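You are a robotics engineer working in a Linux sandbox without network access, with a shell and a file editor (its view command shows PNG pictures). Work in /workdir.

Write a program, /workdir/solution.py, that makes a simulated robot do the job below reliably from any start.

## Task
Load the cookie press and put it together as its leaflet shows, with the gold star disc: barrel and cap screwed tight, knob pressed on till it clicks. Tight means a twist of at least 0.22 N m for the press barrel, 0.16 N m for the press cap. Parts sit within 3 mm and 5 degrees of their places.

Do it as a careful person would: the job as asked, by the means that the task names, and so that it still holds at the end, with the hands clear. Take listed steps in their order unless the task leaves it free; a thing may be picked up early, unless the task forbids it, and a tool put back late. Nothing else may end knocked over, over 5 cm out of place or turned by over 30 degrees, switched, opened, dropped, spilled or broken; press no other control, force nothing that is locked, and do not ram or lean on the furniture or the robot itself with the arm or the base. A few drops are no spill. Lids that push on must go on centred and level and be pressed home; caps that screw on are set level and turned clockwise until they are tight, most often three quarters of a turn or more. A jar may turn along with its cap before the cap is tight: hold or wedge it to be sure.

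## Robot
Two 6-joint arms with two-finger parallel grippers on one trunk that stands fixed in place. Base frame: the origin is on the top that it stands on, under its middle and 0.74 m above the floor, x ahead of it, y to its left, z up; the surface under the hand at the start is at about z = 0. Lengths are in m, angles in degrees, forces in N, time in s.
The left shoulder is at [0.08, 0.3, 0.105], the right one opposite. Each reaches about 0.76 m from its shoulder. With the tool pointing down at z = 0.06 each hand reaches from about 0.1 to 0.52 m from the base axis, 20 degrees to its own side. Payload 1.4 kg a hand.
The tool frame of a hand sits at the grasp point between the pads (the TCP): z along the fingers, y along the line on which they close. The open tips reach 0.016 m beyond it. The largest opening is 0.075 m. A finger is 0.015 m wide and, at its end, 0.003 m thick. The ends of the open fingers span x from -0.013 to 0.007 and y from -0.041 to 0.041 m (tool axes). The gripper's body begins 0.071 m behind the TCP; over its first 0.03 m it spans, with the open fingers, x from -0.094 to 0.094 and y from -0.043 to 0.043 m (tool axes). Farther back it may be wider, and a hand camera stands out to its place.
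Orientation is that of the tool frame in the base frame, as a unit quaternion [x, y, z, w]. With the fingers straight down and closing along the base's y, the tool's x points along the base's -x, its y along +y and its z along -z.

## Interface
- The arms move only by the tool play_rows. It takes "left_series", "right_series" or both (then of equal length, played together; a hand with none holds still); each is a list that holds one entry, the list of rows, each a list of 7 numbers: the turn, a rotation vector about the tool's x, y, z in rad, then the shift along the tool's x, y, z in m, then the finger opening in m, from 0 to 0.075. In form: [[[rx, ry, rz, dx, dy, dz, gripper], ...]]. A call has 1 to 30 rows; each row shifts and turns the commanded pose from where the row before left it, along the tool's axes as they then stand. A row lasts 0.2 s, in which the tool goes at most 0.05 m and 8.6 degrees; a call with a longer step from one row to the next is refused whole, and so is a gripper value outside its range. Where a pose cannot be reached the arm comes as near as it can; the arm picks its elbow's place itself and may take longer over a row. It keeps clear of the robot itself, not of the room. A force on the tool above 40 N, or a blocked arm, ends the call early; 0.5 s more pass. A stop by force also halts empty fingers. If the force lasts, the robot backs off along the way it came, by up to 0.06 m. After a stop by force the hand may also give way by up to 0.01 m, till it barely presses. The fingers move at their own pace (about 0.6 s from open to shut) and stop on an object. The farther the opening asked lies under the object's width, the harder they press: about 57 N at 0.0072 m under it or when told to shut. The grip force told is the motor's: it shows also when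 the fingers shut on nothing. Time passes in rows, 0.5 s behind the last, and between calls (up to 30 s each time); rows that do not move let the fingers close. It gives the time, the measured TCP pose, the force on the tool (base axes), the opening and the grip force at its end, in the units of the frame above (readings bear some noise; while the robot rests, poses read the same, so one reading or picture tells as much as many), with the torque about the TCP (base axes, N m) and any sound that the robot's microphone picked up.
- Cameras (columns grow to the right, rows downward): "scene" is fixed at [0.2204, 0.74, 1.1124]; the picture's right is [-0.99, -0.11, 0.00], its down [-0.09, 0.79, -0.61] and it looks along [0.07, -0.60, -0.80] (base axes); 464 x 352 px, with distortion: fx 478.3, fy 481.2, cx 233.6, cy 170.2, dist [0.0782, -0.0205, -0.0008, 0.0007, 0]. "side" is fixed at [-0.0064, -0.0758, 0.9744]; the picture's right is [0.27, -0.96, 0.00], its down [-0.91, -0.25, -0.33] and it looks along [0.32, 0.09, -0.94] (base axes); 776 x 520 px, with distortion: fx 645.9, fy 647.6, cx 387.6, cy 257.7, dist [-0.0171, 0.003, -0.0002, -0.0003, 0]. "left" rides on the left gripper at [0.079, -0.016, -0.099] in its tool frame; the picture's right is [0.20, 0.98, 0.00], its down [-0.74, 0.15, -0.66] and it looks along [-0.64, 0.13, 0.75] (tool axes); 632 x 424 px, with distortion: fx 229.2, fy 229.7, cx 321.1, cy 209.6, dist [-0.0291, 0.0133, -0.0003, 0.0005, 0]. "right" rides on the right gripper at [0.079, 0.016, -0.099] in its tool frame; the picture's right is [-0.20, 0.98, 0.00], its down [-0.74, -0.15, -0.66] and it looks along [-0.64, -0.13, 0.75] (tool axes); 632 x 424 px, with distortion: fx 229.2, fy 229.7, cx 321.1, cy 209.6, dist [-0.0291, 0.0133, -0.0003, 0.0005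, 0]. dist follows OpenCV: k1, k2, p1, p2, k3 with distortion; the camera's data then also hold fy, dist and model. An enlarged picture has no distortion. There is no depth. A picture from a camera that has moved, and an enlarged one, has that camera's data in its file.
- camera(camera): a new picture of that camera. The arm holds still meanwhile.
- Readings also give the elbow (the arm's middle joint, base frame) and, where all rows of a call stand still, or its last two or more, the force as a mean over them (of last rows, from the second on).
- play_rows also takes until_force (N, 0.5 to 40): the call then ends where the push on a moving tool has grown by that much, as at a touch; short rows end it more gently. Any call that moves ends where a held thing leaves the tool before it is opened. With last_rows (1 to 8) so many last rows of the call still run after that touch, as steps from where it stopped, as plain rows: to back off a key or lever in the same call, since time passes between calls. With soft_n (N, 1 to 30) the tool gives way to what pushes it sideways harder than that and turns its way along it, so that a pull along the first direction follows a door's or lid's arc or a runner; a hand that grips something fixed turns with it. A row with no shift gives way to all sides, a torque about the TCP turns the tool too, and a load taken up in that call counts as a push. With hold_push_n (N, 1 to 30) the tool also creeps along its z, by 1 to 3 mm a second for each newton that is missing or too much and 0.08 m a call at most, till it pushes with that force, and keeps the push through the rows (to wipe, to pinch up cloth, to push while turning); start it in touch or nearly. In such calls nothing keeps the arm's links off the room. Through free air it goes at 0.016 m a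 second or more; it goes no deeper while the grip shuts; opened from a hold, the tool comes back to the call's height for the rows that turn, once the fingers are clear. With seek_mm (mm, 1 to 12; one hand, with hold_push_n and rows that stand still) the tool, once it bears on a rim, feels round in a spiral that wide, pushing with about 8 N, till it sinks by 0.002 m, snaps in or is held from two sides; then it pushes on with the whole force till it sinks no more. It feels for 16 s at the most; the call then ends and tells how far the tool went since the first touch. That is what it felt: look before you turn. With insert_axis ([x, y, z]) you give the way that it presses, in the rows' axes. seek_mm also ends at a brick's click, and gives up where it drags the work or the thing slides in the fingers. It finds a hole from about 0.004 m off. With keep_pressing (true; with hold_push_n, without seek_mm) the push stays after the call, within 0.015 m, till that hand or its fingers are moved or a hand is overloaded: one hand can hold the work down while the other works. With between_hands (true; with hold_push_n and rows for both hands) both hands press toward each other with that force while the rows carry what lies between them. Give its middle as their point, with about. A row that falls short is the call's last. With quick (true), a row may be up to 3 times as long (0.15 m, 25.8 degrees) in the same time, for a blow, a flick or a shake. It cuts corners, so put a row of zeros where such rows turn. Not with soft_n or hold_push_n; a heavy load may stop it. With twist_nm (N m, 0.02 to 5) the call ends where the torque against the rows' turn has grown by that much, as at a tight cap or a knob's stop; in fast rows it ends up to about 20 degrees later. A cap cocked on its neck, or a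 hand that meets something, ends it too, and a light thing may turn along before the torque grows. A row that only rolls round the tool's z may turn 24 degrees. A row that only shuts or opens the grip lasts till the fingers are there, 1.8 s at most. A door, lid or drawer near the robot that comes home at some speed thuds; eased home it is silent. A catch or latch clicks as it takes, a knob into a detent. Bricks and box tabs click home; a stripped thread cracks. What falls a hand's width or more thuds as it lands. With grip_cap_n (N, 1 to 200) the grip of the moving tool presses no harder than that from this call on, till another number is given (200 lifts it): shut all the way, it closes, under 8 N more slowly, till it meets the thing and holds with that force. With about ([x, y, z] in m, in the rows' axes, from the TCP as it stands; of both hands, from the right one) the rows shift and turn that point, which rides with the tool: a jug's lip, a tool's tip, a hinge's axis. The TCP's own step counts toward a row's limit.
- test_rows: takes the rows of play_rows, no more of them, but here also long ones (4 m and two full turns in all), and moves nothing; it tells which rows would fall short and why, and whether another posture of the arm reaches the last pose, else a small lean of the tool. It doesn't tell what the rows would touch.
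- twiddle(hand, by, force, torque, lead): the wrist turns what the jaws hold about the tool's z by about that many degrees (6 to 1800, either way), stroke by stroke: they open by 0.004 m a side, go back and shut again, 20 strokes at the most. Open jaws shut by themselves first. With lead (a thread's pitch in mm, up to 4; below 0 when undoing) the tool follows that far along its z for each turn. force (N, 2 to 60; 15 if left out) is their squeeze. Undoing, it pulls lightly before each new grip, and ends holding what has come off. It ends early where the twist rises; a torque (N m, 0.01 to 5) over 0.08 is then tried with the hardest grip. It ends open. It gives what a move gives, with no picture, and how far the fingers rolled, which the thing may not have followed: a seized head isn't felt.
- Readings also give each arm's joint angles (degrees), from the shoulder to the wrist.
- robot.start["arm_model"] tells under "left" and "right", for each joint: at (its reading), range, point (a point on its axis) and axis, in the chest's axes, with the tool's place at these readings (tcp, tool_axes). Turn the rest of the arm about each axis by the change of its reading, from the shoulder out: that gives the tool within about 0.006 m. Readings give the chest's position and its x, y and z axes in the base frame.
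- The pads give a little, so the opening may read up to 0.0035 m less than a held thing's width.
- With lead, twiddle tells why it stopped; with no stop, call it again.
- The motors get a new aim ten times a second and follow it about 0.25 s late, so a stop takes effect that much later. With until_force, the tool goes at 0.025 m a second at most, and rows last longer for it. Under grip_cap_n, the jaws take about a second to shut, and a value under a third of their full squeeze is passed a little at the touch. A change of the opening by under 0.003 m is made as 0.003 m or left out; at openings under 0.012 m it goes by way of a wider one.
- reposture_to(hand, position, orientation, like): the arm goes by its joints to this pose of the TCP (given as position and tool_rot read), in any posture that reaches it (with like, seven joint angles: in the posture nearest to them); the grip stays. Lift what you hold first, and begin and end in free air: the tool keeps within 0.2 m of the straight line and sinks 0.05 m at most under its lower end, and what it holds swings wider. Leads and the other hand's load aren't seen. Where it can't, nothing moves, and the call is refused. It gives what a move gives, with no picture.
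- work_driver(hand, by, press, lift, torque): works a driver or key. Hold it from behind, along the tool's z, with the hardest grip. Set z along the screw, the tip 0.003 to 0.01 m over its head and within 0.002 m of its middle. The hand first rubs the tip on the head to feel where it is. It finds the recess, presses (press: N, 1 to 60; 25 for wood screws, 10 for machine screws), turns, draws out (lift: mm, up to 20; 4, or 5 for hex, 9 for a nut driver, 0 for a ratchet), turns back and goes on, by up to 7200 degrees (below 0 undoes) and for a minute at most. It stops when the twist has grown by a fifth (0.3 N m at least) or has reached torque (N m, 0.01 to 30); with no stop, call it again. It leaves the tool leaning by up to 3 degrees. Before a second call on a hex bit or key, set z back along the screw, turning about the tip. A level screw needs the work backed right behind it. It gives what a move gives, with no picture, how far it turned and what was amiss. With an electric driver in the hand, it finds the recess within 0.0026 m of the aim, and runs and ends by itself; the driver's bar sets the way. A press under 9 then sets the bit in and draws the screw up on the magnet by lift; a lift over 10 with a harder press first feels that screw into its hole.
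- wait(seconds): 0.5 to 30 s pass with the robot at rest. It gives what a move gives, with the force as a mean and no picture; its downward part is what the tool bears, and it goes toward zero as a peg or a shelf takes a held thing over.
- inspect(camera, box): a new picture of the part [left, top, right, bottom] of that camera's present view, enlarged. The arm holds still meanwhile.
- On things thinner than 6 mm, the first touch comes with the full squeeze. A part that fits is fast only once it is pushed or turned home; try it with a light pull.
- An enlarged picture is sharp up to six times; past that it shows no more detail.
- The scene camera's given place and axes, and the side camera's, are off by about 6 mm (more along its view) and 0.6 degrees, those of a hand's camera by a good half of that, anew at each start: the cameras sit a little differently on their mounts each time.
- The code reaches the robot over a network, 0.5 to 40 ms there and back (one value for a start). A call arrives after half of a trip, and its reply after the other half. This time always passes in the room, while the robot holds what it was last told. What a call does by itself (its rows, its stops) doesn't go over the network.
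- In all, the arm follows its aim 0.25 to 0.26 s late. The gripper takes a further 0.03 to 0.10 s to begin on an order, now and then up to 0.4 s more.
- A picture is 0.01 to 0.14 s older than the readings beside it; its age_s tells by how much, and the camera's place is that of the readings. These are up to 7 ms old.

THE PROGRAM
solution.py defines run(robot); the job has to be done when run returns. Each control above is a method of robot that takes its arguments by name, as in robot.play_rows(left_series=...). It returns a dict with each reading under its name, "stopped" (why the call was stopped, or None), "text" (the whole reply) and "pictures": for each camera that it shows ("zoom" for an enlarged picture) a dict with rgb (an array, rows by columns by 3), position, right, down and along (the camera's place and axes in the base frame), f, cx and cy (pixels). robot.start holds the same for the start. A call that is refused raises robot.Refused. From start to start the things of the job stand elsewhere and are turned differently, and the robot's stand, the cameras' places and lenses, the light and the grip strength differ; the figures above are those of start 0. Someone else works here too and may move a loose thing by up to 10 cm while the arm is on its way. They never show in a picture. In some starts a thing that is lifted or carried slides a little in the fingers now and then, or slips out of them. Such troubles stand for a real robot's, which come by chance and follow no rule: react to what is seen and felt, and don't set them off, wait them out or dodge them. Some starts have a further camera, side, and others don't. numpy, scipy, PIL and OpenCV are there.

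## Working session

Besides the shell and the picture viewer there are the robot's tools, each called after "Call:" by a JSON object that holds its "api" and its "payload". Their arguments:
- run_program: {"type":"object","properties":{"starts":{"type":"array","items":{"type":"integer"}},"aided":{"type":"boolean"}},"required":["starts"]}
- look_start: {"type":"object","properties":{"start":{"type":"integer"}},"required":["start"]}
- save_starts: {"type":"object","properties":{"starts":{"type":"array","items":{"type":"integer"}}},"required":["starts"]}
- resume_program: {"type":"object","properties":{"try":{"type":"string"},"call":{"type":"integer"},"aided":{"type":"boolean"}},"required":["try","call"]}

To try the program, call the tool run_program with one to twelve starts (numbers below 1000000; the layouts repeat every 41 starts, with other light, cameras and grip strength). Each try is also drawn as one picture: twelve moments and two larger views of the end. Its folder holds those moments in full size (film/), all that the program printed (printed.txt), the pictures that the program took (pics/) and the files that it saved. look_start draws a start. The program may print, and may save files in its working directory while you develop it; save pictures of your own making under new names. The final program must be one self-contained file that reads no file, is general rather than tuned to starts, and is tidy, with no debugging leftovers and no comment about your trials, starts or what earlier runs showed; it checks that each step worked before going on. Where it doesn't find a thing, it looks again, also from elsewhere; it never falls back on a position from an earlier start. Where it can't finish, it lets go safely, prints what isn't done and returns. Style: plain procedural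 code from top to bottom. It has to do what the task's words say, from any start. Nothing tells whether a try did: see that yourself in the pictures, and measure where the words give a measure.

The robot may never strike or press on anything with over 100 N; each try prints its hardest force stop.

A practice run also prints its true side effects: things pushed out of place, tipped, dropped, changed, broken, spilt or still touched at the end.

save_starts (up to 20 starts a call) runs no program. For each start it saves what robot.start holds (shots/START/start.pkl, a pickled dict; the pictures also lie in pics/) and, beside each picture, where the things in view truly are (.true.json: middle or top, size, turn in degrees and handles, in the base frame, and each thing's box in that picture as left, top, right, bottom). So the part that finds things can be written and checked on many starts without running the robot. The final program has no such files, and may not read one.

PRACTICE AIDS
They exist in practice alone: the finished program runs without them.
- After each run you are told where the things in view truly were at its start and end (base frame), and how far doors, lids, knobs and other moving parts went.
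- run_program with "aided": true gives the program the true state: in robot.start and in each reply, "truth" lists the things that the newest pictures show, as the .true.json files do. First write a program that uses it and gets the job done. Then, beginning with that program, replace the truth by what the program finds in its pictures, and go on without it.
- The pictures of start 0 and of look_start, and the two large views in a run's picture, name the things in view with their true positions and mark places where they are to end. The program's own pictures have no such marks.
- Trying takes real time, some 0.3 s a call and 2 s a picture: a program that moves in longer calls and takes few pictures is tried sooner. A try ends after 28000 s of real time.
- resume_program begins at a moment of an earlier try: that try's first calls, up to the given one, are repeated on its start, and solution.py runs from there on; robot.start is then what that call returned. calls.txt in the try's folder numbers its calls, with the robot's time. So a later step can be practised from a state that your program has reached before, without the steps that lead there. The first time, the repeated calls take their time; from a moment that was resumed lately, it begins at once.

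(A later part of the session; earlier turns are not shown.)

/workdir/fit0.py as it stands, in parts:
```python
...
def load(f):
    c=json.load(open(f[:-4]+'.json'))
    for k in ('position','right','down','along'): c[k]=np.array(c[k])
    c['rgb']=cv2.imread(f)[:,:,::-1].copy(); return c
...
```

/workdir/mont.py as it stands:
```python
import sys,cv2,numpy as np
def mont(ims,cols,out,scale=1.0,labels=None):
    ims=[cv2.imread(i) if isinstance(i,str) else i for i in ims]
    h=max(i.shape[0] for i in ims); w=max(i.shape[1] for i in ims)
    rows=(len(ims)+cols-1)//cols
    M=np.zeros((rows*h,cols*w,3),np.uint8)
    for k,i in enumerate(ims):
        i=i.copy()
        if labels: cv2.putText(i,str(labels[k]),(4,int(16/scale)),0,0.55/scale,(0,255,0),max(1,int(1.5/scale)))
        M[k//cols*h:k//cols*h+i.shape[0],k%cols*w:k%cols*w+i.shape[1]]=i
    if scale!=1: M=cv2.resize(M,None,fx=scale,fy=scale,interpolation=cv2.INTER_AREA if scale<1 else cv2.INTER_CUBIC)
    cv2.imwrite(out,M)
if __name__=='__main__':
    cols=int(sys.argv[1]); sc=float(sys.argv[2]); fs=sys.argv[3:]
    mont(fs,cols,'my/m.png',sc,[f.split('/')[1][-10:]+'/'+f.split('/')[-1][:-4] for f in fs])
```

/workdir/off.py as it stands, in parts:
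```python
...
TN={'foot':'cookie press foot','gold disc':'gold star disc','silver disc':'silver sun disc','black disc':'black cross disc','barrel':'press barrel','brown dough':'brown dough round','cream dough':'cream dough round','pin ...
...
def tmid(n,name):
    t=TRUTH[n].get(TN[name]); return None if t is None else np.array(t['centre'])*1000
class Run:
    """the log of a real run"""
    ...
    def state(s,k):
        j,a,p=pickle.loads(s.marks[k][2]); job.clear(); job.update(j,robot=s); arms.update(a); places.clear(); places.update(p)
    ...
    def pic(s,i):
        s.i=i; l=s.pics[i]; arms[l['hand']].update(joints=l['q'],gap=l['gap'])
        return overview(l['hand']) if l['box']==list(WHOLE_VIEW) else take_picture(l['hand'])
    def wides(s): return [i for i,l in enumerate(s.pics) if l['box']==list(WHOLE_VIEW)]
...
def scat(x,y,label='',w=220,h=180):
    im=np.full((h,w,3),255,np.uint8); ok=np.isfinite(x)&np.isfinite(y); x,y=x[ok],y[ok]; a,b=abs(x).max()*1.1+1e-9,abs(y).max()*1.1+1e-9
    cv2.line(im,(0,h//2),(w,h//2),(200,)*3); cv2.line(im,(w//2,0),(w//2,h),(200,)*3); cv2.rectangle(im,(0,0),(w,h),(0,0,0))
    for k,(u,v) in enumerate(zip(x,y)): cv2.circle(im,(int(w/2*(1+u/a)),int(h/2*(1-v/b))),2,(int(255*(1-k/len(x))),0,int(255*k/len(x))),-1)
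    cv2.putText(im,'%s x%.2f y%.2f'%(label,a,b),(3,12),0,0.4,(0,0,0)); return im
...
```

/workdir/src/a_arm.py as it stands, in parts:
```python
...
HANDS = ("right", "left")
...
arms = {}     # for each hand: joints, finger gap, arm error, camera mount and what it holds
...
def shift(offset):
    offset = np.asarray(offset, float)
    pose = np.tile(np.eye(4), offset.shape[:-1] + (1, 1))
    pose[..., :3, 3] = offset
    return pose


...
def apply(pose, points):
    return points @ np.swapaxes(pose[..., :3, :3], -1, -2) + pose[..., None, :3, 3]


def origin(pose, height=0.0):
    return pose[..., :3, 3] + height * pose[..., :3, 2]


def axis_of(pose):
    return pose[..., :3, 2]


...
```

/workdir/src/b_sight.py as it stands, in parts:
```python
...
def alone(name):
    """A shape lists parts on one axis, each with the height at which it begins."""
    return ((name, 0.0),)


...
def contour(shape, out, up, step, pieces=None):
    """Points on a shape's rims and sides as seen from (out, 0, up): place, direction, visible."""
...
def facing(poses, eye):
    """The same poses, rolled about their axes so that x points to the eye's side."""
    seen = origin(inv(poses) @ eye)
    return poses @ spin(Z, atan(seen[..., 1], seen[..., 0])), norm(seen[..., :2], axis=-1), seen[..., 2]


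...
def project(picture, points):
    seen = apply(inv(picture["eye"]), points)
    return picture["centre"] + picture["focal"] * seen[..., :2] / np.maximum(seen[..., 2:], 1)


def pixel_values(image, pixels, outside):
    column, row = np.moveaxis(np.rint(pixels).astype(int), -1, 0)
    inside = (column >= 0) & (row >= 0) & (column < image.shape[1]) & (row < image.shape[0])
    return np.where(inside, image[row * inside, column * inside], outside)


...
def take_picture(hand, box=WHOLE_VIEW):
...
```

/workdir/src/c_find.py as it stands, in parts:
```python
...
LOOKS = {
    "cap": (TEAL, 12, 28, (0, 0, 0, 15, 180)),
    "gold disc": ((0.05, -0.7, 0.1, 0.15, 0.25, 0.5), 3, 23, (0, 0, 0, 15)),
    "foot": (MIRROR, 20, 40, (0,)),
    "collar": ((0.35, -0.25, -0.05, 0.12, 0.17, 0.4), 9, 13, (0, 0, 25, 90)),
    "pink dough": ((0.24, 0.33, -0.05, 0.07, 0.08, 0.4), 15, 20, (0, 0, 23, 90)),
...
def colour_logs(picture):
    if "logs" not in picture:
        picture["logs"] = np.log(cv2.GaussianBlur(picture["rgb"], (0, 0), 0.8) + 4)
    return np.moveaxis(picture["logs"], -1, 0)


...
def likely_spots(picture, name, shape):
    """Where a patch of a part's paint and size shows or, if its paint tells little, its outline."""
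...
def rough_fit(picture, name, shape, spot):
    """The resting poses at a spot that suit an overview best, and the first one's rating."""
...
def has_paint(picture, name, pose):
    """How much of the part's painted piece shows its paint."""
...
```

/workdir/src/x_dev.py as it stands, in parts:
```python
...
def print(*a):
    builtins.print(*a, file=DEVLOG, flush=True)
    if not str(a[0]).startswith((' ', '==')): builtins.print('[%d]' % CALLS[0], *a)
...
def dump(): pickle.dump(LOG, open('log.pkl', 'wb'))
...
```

```bash
cd /workdir && ls runs/056_start68 | head; grep -n -i "brown\|== call" runs/056_start68/dev.txt | head -30; cat t37.py; cat pics.py; cat > t52.py <<'E'
from off import *
R=Run(sys.argv[1]); name=sys.argv[2]; R.state(0)
T=None
for l in R.pics:
    if l.get('truth'):
        for t in l['truth']:
            if t['name']==TN[name] and T is None: T=t
print(T)
print(R.pics[5]['truth'] if R.pics[5]['truth'] else '')
E
python3 t52.py 056_start68 "brown dough" | cut -c1-1500
```

```text
calls.txt
dev.txt
film
film.png
log.pkl
pics
printed.txt
solution.py
1:== call 131 surveyed cpu 42
17:== call 179 gold disc cpu 46
47:== call 363 barrel cpu 58
48:trouble: the brown dough is nowhere to be seen
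49:trouble: the brown dough is nowhere to be seen
50:trouble: the brown dough is nowhere to be seen
51:trouble: the brown dough is nowhere to be seen
52:trouble: the brown dough is nowhere to be seen
53:trouble: the brown dough is nowhere to be seen
54:not done: brown dough, cream dough, pink dough, plunger, cap, collar, knob
55:== call 598 end cpu 76
from off import *
print([k[:5] for k in LOOKS])
for d in sorted(sum([glob.glob('runs/%s_*'%a) for a in sys.argv[1:]],[])):
    try: r=Run(os.path.basename(d)); r.state(0)
    except Exception: continue
    c=place_sighted_parts(); names,poses,ratings,noise=sighted_poses([arms[h]['error'] for h in HANDS]); o=[]
    for name in LOOKS:
        t=tmid(r.n,name)
        if name not in places: o.append(name+' MISSING')
        elif t is not None and norm(origin(places[name],LENGTH[name]/2)-t)>9: o.append('%s %.0f'%(name,norm(origin(places[name],LENGTH[name]/2)-t)))
    print(d[5:].ljust(12),''.join('%2d'%v for v in c.values()),'barrel',ratings[names=='barrel'],o)
# usage: pics.py RUN firstcall lastcall -> my/m.png
import sys
from off import *
r=Run(sys.argv[1]); a,b=int(sys.argv[2]),int(sys.argv[3])
ims=[]
for i,l in enumerate(r.pics):
    if a<=l['call']<=b:
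        im=cv2.imread(r.F[i]); im=cv2.resize(im,None,fx=380/max(im.shape[:2]),fy=380/max(im.shape[:2]),interpolation=cv2.INTER_AREA)
        cv2.putText(im,'%d %s'%(l['call'],l['hand']),(4,16),0,0.55,(0,0,255),2); ims.append(im)
n=len(ims); c=min(n,4); W=380
out=np.zeros((((n+c-1)//c)*W,c*W,3),np.uint8)
for k,im in enumerate(ims): out[k//c*W:k//c*W+im.shape[0],k%c*W:k%c*W+im.shape[1]]=im
cv2.imwrite('my/'+(sys.argv[4] if len(sys.argv)>4 else 'm')+'.png',out); print(n)
{'name': 'brown dough round', 'centre': [0.233, 0.262, 0.017], 'size': [0.039, 0.039, 0.024], 'yaw': 171.0, 'tilt': 19, 'foot_top_z': [-0.002, 0.036]}
[{'name': 'cookie press foot', 'centre': [0.342, -0.05, 0.017], 'size': [0.082, 0.082, 0.034], 'yaw': -55.0, 'tilt': 0, 'foot_top_z': [0.0, 0.034]}, {'name': 'gold star disc', 'centre': [0.292, 0.121, 0.02], 'size': [0.046, 0.046, 0.004], 'yaw': -91.0, 'tilt': 0, 'foot_top_z': [0.018, 0.022]}, {'name': 'brown dough round', 'centre': [0.233, 0.262, 0.017], 'size': [0.039, 0.039, 0.024], 'yaw': 171.0, 'tilt': 19, 'foot_top_z': [-0.002, 0.036]}, {'name': 'cream dough round', 'centre': [0.331, 0.205, 0.022], 'size': [0.039, 0.039, 0.024], 'yaw': 27.0, 'tilt': 0, 'foot_top_z': [0.01, 0.034]}, {'name': 'pink dough round', 'centre': [0.304, 0.288, 0.012], 'size': [0.039, 0.039, 0.024], 'yaw': -84.0, 'tilt': 0, 'foot_top_z': [0.0, 0.024]}, {'name': 'press plunger', 'centre': [0.454, -0.296, 0.042], 'size': [0.04, 0.04, 0.083], 'yaw': -106.0, 'tilt': 0, 'foot_top_z': [0.0, 0.083]}, {'name': 'orange stop collar', 'centre': [0.3, -0.28, 0.017], 'size': [0.026, 0.026, 0.014], 'yaw': -90.0, 'tilt': 0, 'foot_top_z': [0.01, 0.024]}, {'name': 'press barrel', 'centre': [0.215, -0.097, 0.029], 'size': [0.054, 0.054, 0.105], 'yaw': 96.0, 'tilt': 96, 'foot_top_z': [-0.003, 0.061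]}, {'name': 'press cap', 'centre': [0.349, -0.194, 0.018], 'size': [0.057, 0.057, 0.016], 'yaw': -135.0, 'tilt': 0, 'foot_top_z': [0.01, 0.026]}, {'name': 'plunger knob', 'centre': [0.207, -0.339, 0.015], 'size': [0.038, 0.038, 0.03], 'yaw': 43.0, 'tilt': 0, 'foot_top_z': [0.0, 0.03]}, {'name': 'press parts board', 'cent
```

```bash
cd /workdir && cat > t52.py <<'E'
from off import *
R=Run(sys.argv[1]); name=sys.argv[2]; R.state(0)
t=tmid(R.n,name); print(t)
ims=[]
for i in R.wides()[:24]:
    p=R.pic(i); px=project(p,t[None])[0]
    if not(0<px[0]<632 and 0<px[1]<424) or not p['open'][int(px[1]),int(px[0])]: continue
    r,g,b=colour_logs(p)[:,int(px[1])-1:int(px[1])+2,int(px[0])-1:int(px[0])+2].mean((1,2))
    w=np.median(arms[p['hand']]['wood'],axis=0)
    sp=likely_spots(p,name,alone(name)); d=[norm((s-t)[:2]) for s in sp]
    out=''
    if d and min(d)<25:
        gu,ra=rough_fit(p,name,alone(name),sp[np.argmin(d)]); out='rough %.2f paint %.2f'%(ra,has_paint(p,name,gu[0]))
    print(i,R.pics[i]['call'],p['hand'],px.round(),np.array([r-g,b-g,g])-w,'wood',w,'spots',np.round(d),out)
    im=cv2.copyMakeBorder(np.uint8(p['rgb'][:,:,::-1]),60,60,60,60,0); x,y=px.astype(int)+60
    ims.append(cv2.resize(im[y-60:y+60,x-60:x+60],None,fx=2.5,fy=2.5))
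while len(ims)%4: ims.append(0*ims[0])
cv2.imwrite('my/m.png',np.vstack([np.hstack(ims[k:k+4]) for k in range(0,len(ims),4)][:3]))
E
python3 t52.py 056_start68 "brown dough"
```

```text
[233. 262.  17.]
3 15 right [527.  75.] [ 0.24 -0.02 -0.54] wood [ 0.21 -0.34  4.84] spots [  9. 533. 530.  55. 439.] rough 0.49 paint 0.13
18 31 right [395.  33.] [ 0.24  0.02 -0.39] wood [ 0.21 -0.35  4.83] spots [  8. 425. 530. 552. 569. 442.] rough 0.60 paint 0.15
36 52 right [339. 100.] [ 0.26  0.   -0.4 ] wood [ 0.21 -0.35  4.84] spots [  9. 359.  52.] rough 0.62 paint 0.11Traceback (most recent call last):
  File "/workdir/t52.py", line 7, in <module>
    if not(0<px[0]<632 and 0<px[1]<424) or not p['open'][int(px[1]),int(px[0])]: continue
                                               ~~~~~~~~~^^^^^^^^^^^^^^^^^^^^^^^
IndexError: index 423 is out of bounds for axis 0 with size 421
```

View /workdir/my/m.png

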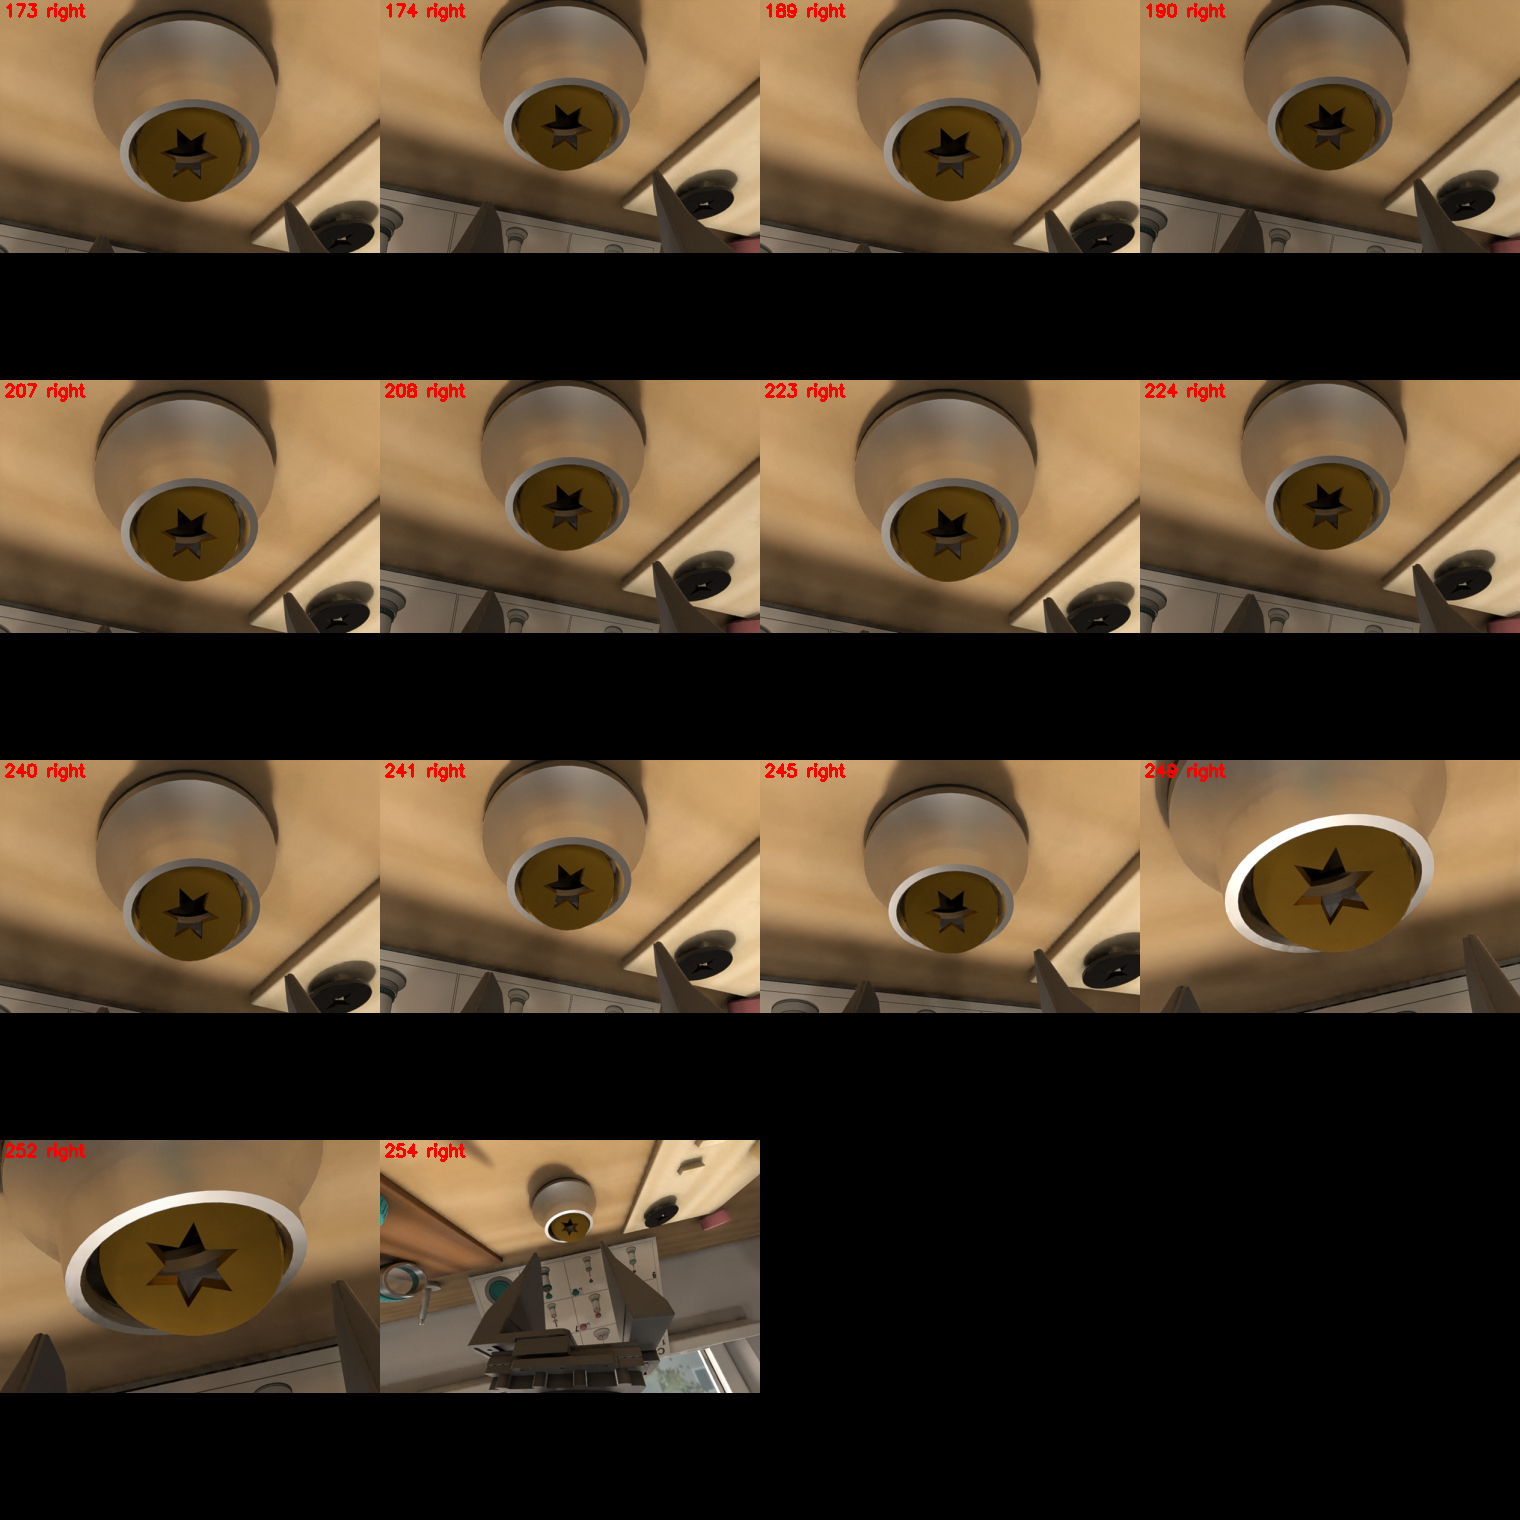

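```bash
cd /workdir && sed -i 's/0<px\[1\]<424/0<px[1]<419/; s/0<px\[0\]<632/0<px[0]<628/' t52.py && python3 t52.py 056_start68 "brown dough"; ls runs | tr '\n' ' '
```

```text
[233. 262.  17.]
3 15 right [527.  75.] [ 0.24 -0.02 -0.54] wood [ 0.21 -0.34  4.84] spots [  9. 533. 530.  55. 439.] rough 0.49 paint 0.13
18 31 right [395.  33.] [ 0.24  0.02 -0.39] wood [ 0.21 -0.35  4.83] spots [  8. 425. 530. 552. 569. 442.] rough 0.60 paint 0.15
36 52 right [339. 100.] [ 0.26  0.   -0.4 ] wood [ 0.21 -0.35  4.84] spots [  9. 359.  52.] rough 0.62 paint 0.11
66 93 left [469. 192.] [ 0.22  0.04 -0.34] wood [ 0.27 -0.37  4.73] spots [  5. 417.  40. 512. 530.] rough 0.64 paint 0.16
74 102 left [567. 245.] [ 0.25 -0.   -0.43] wood [ 0.27 -0.37  4.72] spots [  9. 424. 552. 532. 567.  58.] rough 0.54 paint 0.14
90 120 left [225. 185.] [ 0.25  0.02 -0.38] wood [ 0.27 -0.37  4.75] spots [442. 486. 420.   8.  53. 467.] rough 0.66 paint 0.11
136 367 left [568. 246.] [ 0.24  0.   -0.32] wood [ 0.27 -0.37  4.75] spots [ 11. 500. 426. 452. 536. 574.] rough 0.57 paint 0.15
137 370 right [528.  75.] [ 0.26 -0.02 -0.6 ] wood [ 0.21 -0.34  4.84] spots [  9. 530. 536.  52. 560.] rough 0.43 paint 0.10
138 374 left [471. 193.] [ 0.23  0.04 -0.35] wood [ 0.27 -0.37  4.76] spots [  5. 437. 416. 508.  40.] rough 0.68 paint 0.19
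139 378 right [393.  29.] [ 0.25  0.02 -0.39] wood [ 0.21 -0.35  4.83] spots [538.   8. 424. 524.  52.] rough 0.60 paint 0.17
142 388 right [339.  95.] [ 0.25  0.   -0.41] wood [ 0.21 -0.35  4.84] spots [ 8. 49.] rough 0.64 paint 0.13
143 392 left [225. 183.] [ 0.25  0.02 -0.38] wood [ 0.27 -0.37  4.77] spots [  6.  56. 358.] rough 0.63 paint 0.12
145 398 left [266. 255.] [ 0.24  0.02 -0.4 ] wood [ 0.27 -0.37  4.77] spots [ 5. 66.] rough 0.76 paint 0.14
002_start0 004_start0 005_start3 006_start16 007_start2 008_start2 009_start1 009_start13 009_start4 010_start0 010_start5 011_start1 011_start13 011_start16 011_start19 011_start23 011_start25 011_start3 011_start30 011_start7 011_start9 012_start23 012_start3 012_start30 013_start0 014_start0 015_start0 016_start0 017_start0 018_start0 019_start0 020_start0 021_start0 022_start0 023_start0 024_start0 025_start0 026_start0 027_start0 028_start0 029_start0 030_start0 031_start0 032_start0 033_start0 034_start0 035_start0 035_start1 035_start2 036_start1 036_start2 036_start3 036_start5 037_start11 037_start15 037_start19 037_start23 037_start3 037_start7 038_start3 039_start16 040_start11 040_start16 040_start23 040_start3 040_start4 040_start7 041_start11 041_start44 041_start45 041_start57 041_start6 041_start64 042_start10 042_start12 042_start13 042_start14 042_start8 042_start9 043_start17 043_start18 043_start20 043_start21 043_start22 043_start24 044_start25 044_start26 044_start27 044_start28 044_start29 044_start30 045_start27 046_start27 047_start27 048_start29 049_start29 050_start27 051_start25 052_start25 053_start29 054_start25 055_start25 056_start41 056_start43 056_start46 056_start66 056_start68 056_start70 057_start27 
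```

View /workdir/my/m.png

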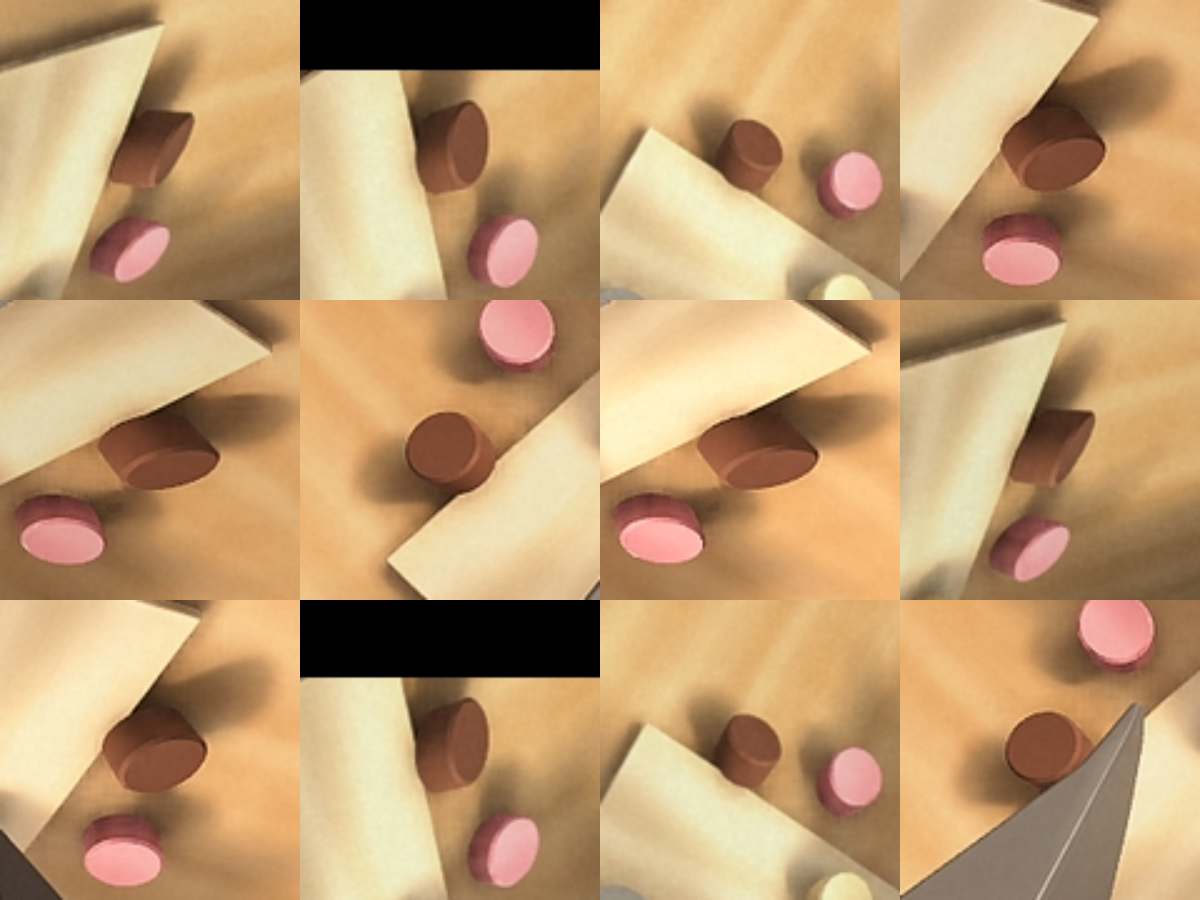

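```bash
cd /workdir && cat > t53.py <<'E'
from off import *
out=[]
for d in sorted(sum([glob.glob('runs/%s_*'%a) for a in ('037','040','041','042','043','044','056')],[])):
    d=os.path.basename(d)
    try: R=Run(d); R.state(0)
    except Exception as e: print(d,e); continue
    P=dict(places); W={h:np.median(arms[h]['wood'],axis=0) for h in HANDS}
    for name in LOOKS:
        if name not in P and tmid(R.n,name) is not None and 'dough' in name: P[name]=shift(tmid(R.n,name)-12*Z)
    for i in R.wides()[:12]:
        R.i=i; l=R.pics[i]; arms[l['hand']].update(joints=l['q'],gap=l['gap']); p=take_picture(l['hand'])
        L=colour_logs(p)
        for name,pose in P.items():
            if name=='foot': continue
            if norm(origin(pose)-origin(p['eye']))>450: continue
            paint,height,radius,tilts=LOOKS[name]
            points,directions,visible=contour(alone(name),*map(float,facing(pose,p['eye'])[1:]),3)
            shares=(0.9,0.96) if name=='barrel' and abs(axis_of(pose)[2])>0.7 else (0.6,0.75,0.9)
            points=points[abs(points[:,2]-height)<(5.6 if name=='barrel' else 23)]-height*Z
            points=np.vstack([s*points for s in shares])+height*Z
            px=project(p,apply(facing(pose,p['eye'])[0],points))
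            op=pixel_values(p['open'],px,0)
            if op.mean()<0.95: continue
            v=np.array([pixel_values(c,px,0) for c in L]).T[op>0]
            out.append((d,l['hand'],name,W[l['hand']],v,has_paint(p,name,pose)))
pickle.dump(out,open('paints.pkl','wb'))
E
time python3 t53.py; cat > t54.py <<'E'
import pickle,numpy as np
np.set_printoptions(precision=2,suppress=True,linewidth=200)
O=pickle.load(open('paints.pkl','rb'))
names=sorted({o[2] for o in O}); runs=sorted({o[0] for o in O})
print(' '*12,[n[:7] for n in names])
for d in runs:
  for h in ('right','left'):
    oo=[o for o in O if o[0]==d and o[1]==h]
    if not oo: continue
    print(d[4:].ljust(8),h[0],oo[0][3],' '.join('%4.2f'%np.median([o[5] for o in oo if o[2]==n]) if any(o[2]==n for o in oo) else '  - ' for n in names))
E
python3 t54.py
```

```text
             ['barrel', 'black d', 'brown d', 'cap', 'collar', 'cream d', 'gold di', 'knob', 'pink do', 'plunger', 'silver ']
start11  r [ 0.2  -0.32  4.85] 0.41 0.42   -  0.70 0.53 0.62 0.89 0.71 0.47 0.89 0.93
start11  l [ 0.19 -0.34  4.87]   -  0.51 0.46 0.58 0.86 0.51 0.95 0.70 0.12 0.88 0.59
start15  r [ 0.3  -0.39  5.08] 0.53 0.75 0.67 0.78 0.43 0.94 0.76 0.85 0.97 0.81 0.83
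start15  l [ 0.13 -0.27  4.88] 0.74 0.69 0.80 0.74 0.46 0.94 0.97 0.89 0.85 0.75 0.67
start19  r [ 0.23 -0.37  4.44] 0.37 0.35 0.77 0.86 0.63 0.82 0.14 0.72 0.73 0.87 0.66
start19  l [ 0.14 -0.3   4.5 ] 0.56 0.64 0.45 0.78   -  0.57 0.15 0.57 0.86   -  0.50
start23  r [ 0.26 -0.33  4.97] 0.30 0.70 0.84 0.51 0.54 0.92 0.90 0.77 0.94 0.95 0.96
start23  l [ 0.25 -0.36  4.69]   -  0.52 0.86 0.51   -  0.82 0.44   -  0.92   -  0.97
start3   r [ 0.19 -0.33  5.01] 0.38 0.68   -  0.55 0.49 0.91 0.97 0.88 0.87 0.92 0.91
start3   l [ 0.18 -0.31  5.  ] 0.36 0.34 0.80 0.57 0.60 0.94 0.68 0.86 0.86 0.81 0.79
start7   r [ 0.18 -0.3   5.05] 0.63 0.61 0.92 0.86 0.94 0.99 0.91 0.93 0.92 0.93 0.94
start7   l [ 0.21 -0.33  5.01]   -  0.57 0.93 0.88 0.89 0.98 0.56 0.92 0.87 0.85 0.90
start11  r [ 0.2  -0.32  4.91] 0.43 0.46   -  0.73 0.45 0.70 0.88 0.73 0.56 0.91 0.95
start11  l [ 0.19 -0.35  4.84]   -  0.57 0.45 0.59 0.86 0.48 0.95 0.66 0.13 0.88 0.53
start16  r [ 0.19 -0.32  4.92] 0.66 0.45 0.91 0.75 0.79 0.98 0.68 0.85 0.57 0.95 0.93
start16  l [ 0.2  -0.32  4.9 ] 0.39 0.55 0.84 0.78 0.80 0.91 0.42   -  0.69   -  0.93
start23  r [ 0.26 -0.34  4.94] 0.34 0.65 0.83 0.50 0.58 0.93 0.88 0.81 0.95 0.95 0.98
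start23  l [ 0.25 -0.35  4.75]   -  0.55 0.89 0.52   -  0.87 0.44   -  0.92   -  0.98
start3   r [ 0.19 -0.33  4.95] 0.30 0.66   -  0.54 0.50 0.96 0.96 0.89 0.87 0.90 0.89
start3   l [ 0.18 -0.31  5.04] 0.38 0.27 0.69 0.60 0.62 0.95 0.64 0.86 0.90 0.83 0.81
start4   r [ 0.21 -0.33  4.91] 0.59 0.21   -    -  0.32 0.96 0.42 0.84 0.79 0.86 0.73
start4   l [ 0.2  -0.33  4.66] 0.61 0.27 0.89 0.83 0.67 0.92 0.67   -  0.54 0.73 0.32
start7   r [ 0.18 -0.3   5.07] 0.73 0.62 0.93 0.86 0.94 0.99 0.90 0.93 0.93 0.93 0.93
start7   l [ 0.21 -0.33  5.  ]   -  0.61 0.91 0.88 0.85 0.99 0.54 0.90 0.88 0.80 0.92
start11  r [ 0.2  -0.32  4.89] 0.31 0.46   -  0.72 0.44 0.67 0.85 0.69 0.59 0.90 0.95
start11  l [ 0.19 -0.34  4.89]   -  0.43 0.37 0.58 0.84 0.61 0.96 0.59 0.51 0.80 0.67
start44  r [ 0.26 -0.36  4.81] 0.54 0.52   -  0.74 0.69 0.46 0.92 0.86 0.84 0.80 0.78
start44  l [ 0.28 -0.35  4.57] 0.60 0.49 0.91 0.71 0.86 0.83 0.92 0.81 0.68 0.62 0.33
start45  r [ 0.24 -0.34  4.78] 0.60 0.24   -  0.99 0.50 0.86 0.15 0.85 0.67 0.68 0.93
start45  l [ 0.26 -0.33  4.6 ] 0.55 0.49 0.78 0.88 0.89 0.72 0.36   -  0.41 0.49 0.40
start57  r [ 0.1  -0.25  4.88] 0.59 0.43 0.71 0.61 0.78 0.93 0.97 0.78 0.80 0.91 0.88
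start57  l [ 0.17 -0.31  4.8 ] 0.38 0.28 0.67 0.73 0.89 0.79 0.50   -  0.68   -  0.79
start6   r [ 0.2  -0.37  5.12] 0.46 0.67 0.69 0.70 0.41 0.92 0.77 0.83 0.86   -  0.66
start6   l [-0.3  -0.02  5.15] 0.41 0.34 0.65 0.56 0.84 0.91 0.74 0.82 0.41 0.68 0.71
start64  r [ 0.21 -0.33  4.91] 0.42 0.18 0.90 0.68 0.84 0.75 0.43 0.78 0.91 0.98 0.89
start64  l [ 0.22 -0.35  4.64]   -  0.47 0.68 0.62   -  0.25 0.45   -  0.70   -  0.49
start10  r [ 0.21 -0.39  4.78] 0.36 0.27 0.73 0.52 0.52 0.94 0.69 0.78 0.83 0.80 0.67
start10  l [ 0.2  -0.37  4.75]   -  0.63 0.78 0.74 0.84 0.93 0.79 0.74 0.84   -  0.66
start12  r [ 0.26 -0.34  4.84] 0.31 0.54   -  0.82 0.82 0.91 0.48 0.89 0.85 0.91 0.82
start12  l [ 0.16 -0.29  4.78]   -  0.66 0.80 0.85   -  0.89 0.70 0.91 0.87 0.83 0.73
start13  r [ 0.24 -0.33  5.1 ] 0.49 0.72 0.93 0.90 0.42 0.87 0.60 0.89   -  0.96 0.98
start13  l [ 0.21 -0.3   5.23] 0.45 0.49 0.97 0.87 0.72 0.96 0.98 0.90 0.98   -  0.94
start14  r [ 0.21 -0.33  5.09] 0.62 0.45 0.89 0.61 0.62 0.87 0.49 0.85 0.57 0.91 0.96
start14  l [ 0.26 -0.32  5.02]   -  0.45 0.85 0.85 0.61 0.92 0.40 0.80 0.83 0.93 0.79
start8   r [ 0.17 -0.33  5.03] 0.78 0.53 0.92 0.65 0.43 0.93 0.49 0.91   -  0.92 0.87
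start8   l [ 0.18 -0.42  5.15] 0.60 0.81 0.98 0.88 0.70 1.00 0.94   -  0.90 0.94 0.97
start9   r [ 0.23 -0.33  4.93] 0.63 0.96 0.93 0.93 0.80 0.81 0.83 0.93 0.89 0.92 0.87
start9   l [ 0.21 -0.33  4.76] 0.76 0.94 0.97 0.98 0.88 0.85 0.81   -  0.84 0.87 0.86
start17  r [ 0.17 -0.31  5.  ] 0.65   -  0.90 0.69 0.97 0.85 0.80 0.93   -  0.98 0.81
start17  l [ 0.22 -0.37  4.99]   -  0.90 0.92 0.93 0.95 0.90 0.60 0.93 0.93 0.96 0.56
start18  r [ 0.15 -0.31  5.19] 0.46 0.80 0.70 0.51 0.19 0.54 0.57 0.83 0.23 0.89 0.92
start18  l [ 0.18 -0.31  5.13] 0.44 0.56 0.74 0.56 0.31 0.75 0.95 0.80 0.85   -  0.84
start20  r [ 0.18 -0.3   5.16] 0.43 0.40 0.75 0.69 0.53 0.99 0.69 0.86 1.00 0.96 0.90
start20  l [ 0.17 -0.3   5.09] 0.77 0.68 0.80 0.89 0.79 0.99 0.49 0.82 0.94   -  0.74
start21  r [ 0.25 -0.39  5.  ] 0.50 0.30 0.79 0.98 0.41 0.97 0.08 0.86   -  0.79 0.82
start21  l [ 0.2  -0.36  4.86] 0.67 0.40 0.86 0.91 0.83 0.74 0.39 0.85 0.91 0.55 0.57
start22  r [ 0.21 -0.35  4.99] 0.56 0.37 0.81 0.71 0.21 0.85 0.51 0.83 0.89 0.90 0.83
start22  l [ 0.22 -0.39  4.89] 0.31 0.51 0.88 0.78 0.06 0.87 0.45 0.80 0.74   -  0.57
start24  r [ 0.22 -0.39  4.93] 0.51 0.41 0.81 0.78 0.67 0.73 0.18 0.85   -  0.93 0.97
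start24  l [ 0.23 -0.36  4.68] 0.46 0.58 0.52 0.74 0.64   -  0.48 0.87 0.88   -  0.51
start25  r [ 0.24 -0.37  4.64] 0.49 0.86 0.67 0.56 0.36 0.57 0.68 0.62   -  0.68 0.86
start25  l [ 0.27 -0.39  4.56] 0.31 0.62 0.79 0.42 0.47 0.59 0.81 0.54 0.66   -  0.88
start26  r [ 0.19 -0.34  5.08] 0.76 0.77 0.98 0.78 0.40 0.70 0.96 0.89   -  0.97 0.97
start26  l [ 0.21 -0.32  4.93] 0.48 0.44 0.92 0.80 0.52 0.91 0.95 0.89 0.88 0.89 0.71
start27  r [ 0.2  -0.28  4.92] 0.62 0.71 0.78 0.58 0.65 0.86 0.85 0.94 0.94 0.95 0.96
start27  l [ 0.2  -0.32  4.87] 0.60 0.68 0.90 0.78 0.95 0.88 0.46   -  0.92   -  0.66
start28  r [ 0.21 -0.36  4.83] 0.69 0.47 0.79 0.59 0.90 0.67 0.70 0.83 0.35 0.67 0.71
start28  l [ 0.25 -0.38  4.83]   -  0.38 0.49 0.83   -  0.66 0.36   -  0.58   -  0.53
start29  r [ 0.22 -0.32  5.02] 0.57 0.66 0.87 0.68 0.78 0.99 0.38 0.83 0.85 0.94 0.61
start29  l [ 0.15 -0.29  4.89] 0.49 0.39 0.99 0.58   -  0.96 0.34 0.77 0.69   -  0.71
start30  r [ 0.17 -0.32  4.89] 0.53 0.74   -  0.97 0.95 0.72 0.89 0.90 0.93 0.84 0.98
start30  l [ 0.23 -0.37  4.74] 0.73 0.68 0.78 0.92 0.95 0.90 0.46 0.89 0.88 0.70 0.58
start41  r [ 0.24 -0.35  5.  ] 0.33 0.55   -  0.73 0.41 0.98 0.79 0.91 0.85 0.83 0.90
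start41  l [ 0.22 -0.33  5.  ] 0.29 0.59 0.72 0.74 0.66 0.98 0.98 0.90 0.88   -  0.77
start43  r [ 0.2  -0.37  4.93] 0.41 0.74   -  0.61 0.47 0.69 0.70 0.69 0.88 0.70 0.64
start43  l [ 0.21 -0.37  5.03]   -  0.91 0.53 0.62 0.54 0.80 0.45 0.74 0.88   -  0.55
start46  r [ 0.22 -0.35  4.89] 0.75 0.24 0.52 0.72 0.81 0.94 0.88 0.74   -  0.91 0.95
start46  l [ 0.29 -0.4   4.73]   -  0.58 0.61 0.56 0.66 0.77 0.02 0.44 0.91 0.67 0.64
start66  r [ 0.18 -0.33  5.13] 0.51 0.43 0.52 0.67 0.63 0.79 0.57 0.85   -  0.76 0.85
start66  l [ 0.21 -0.35  4.86] 0.41 0.50 0.66 0.60 0.61 0.55 0.27 0.75 0.90   -  0.45
start68  r [ 0.21 -0.35  4.88] 0.61 0.63 0.14 0.39 0.35 0.92 0.91 0.87 0.26 0.72 0.98
start68  l [ 0.27 -0.37  4.72] 0.47 0.67 0.14 0.79 0.57 0.81 0.45   -  0.28   -  0.57
start70  r [ 0.22 -0.34  4.72] 0.41 0.50 0.97 0.84 0.64 0.85 0.87 0.92 0.88 0.76 0.89
start70  l [ 0.27 -0.37  4.7 ] 0.46 0.59 0.88 0.93   -  0.86 0.78 0.91 0.85   -  0.95
real	0m35.174s
user	0m30.795s
sys	0m3.769s
```

```bash
cd /workdir && cat > t55.py <<'E'
from off import *
O=pickle.load(open('paints.pkl','rb'))
ims=[]
for name in LOOKS:
    if name=='foot': continue
    paint=np.array(LOOKS[name][0]); D=[]
    for d,h,n,w,v,hp in O:
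        if n!=name: continue
        r,g,b=v.T; rel=np.c_[r-g,b-g,g]-w
        ok=(v<np.log(250)).all(1)
        if ok.mean()<0.4: continue
        rel=rel[ok]; m=(((rel-paint[:3])/paint[3:])**2).sum(1); k=np.argsort(m)[:max(len(m)//2,1)]
        D.append(np.median(rel[k],axis=0))
    D=np.array(D); C=np.cov(D.T); s=np.sqrt(np.diag(C))
    print(name.ljust(12),len(D),'model',paint,'mean',D.mean(0),'sd',s,'corr',(C/np.outer(s,s))[[0,0,1],[1,2,2]],'min',D.min(0),'max',D.max(0))
    if 'dough' in name or name in('gold disc','collar'):
        ims.append(np.hstack([scat(D[:,a]-paint[a],D[:,b]-paint[b],name[:5]+' %d%d'%(a,b),330,220) for a,b in((0,1),(0,2),(1,2))]))
cv2.imwrite('my/m.png',np.vstack(ims))
E
python3 t55.py
```

```text
cap          153 model [-0.8   0.28  0.05  0.3   0.1   0.5 ] mean [-0.81  0.29  0.22] sd [0.21 0.01 0.12] corr [-0.32  0.13  0.16] min [-1.21  0.26 -0.03] max [-0.37  0.34  0.52]
gold disc    131 model [ 0.05 -0.7   0.1   0.15  0.25  0.5 ] mean [ 0.04 -0.66  0.1 ] sd [0.07 0.23 0.27] corr [-0.94 -0.75  0.62] min [-0.22 -0.91 -0.48] max [0.12 0.3  0.83]
collar       152 model [ 0.35 -0.25 -0.05  0.12  0.17  0.4 ] mean [ 0.31 -0.21 -0.13] sd [0.07 0.12 0.13] corr [-0.77  0.33 -0.54] min [ 0.01 -0.48 -0.52] max [0.42 0.12 0.22]
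pink dough   142 model [ 0.24  0.33 -0.05  0.07  0.08  0.4 ] mean [0.22 0.36 0.03] sd [0.04 0.02 0.14] corr [ 0.22 -0.6   0.17] min [ 0.1   0.29 -0.25] max [0.27 0.4  0.42]
brown dough  167 model [ 0.17  0.09 -0.7   0.06  0.06  0.3 ] mean [ 0.17  0.09 -0.66] sd [0.02 0.02 0.16] corr [-0.92  0.28 -0.19] min [ 0.09  0.02 -1.14] max [ 0.25  0.15 -0.32]
cream dough  120 model [-0.11  0.03  0.45  0.08  0.06  0.28] mean [-0.1   0.03  0.46] sd [0.03 0.02 0.12] corr [-0.89 -0.4   0.5 ] min [-0.17 -0.01  0.13] max [-0.06  0.1   0.8 ]
barrel       164 model [-0.6   0.26 -0.1   0.22  0.1   0.5 ] mean [-0.48  0.27 -0.06] sd [0.13 0.02 0.18] corr [-0.09  0.03  0.27] min [-0.89  0.22 -0.37] max [-0.23  0.31  0.39]
knob         170 model [-0.8   0.28  0.05  0.3   0.1   0.5 ] mean [-0.89  0.29  0.1 ] sd [0.05 0.01 0.14] corr [ 0.01 -0.44  0.2 ] min [-1.02  0.24 -0.24] max [-0.73  0.34  0.58]
plunger      153 model [-0.16  0.24  0.3   0.04  0.06  0.35] mean [-0.16  0.25  0.32] sd [0.01 0.01 0.16] corr [-0.75 -0.21 -0.03] min [-0.18  0.22 -0.93] max [-0.14  0.3   0.66]
black disc   172 model [-0.14  0.26 -0.9   0.06  0.09  0.5 ] mean [-0.16  0.29 -0.69] sd [0.02 0.02 0.43] corr [-0.77 -0.34  0.31] min [-0.21  0.25 -1.64] max [-0.09  0.36  0.33]
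silver disc  171 model [-0.16  0.24  0.16  0.04  0.06  0.45] mean [-0.17  0.25  0.2 ] sd [0.01 0.02 0.21] corr [-0.87 -0.66  0.61] min [-0.22  0.21 -0.31] max [-0.13  0.32  0.8 ]
```

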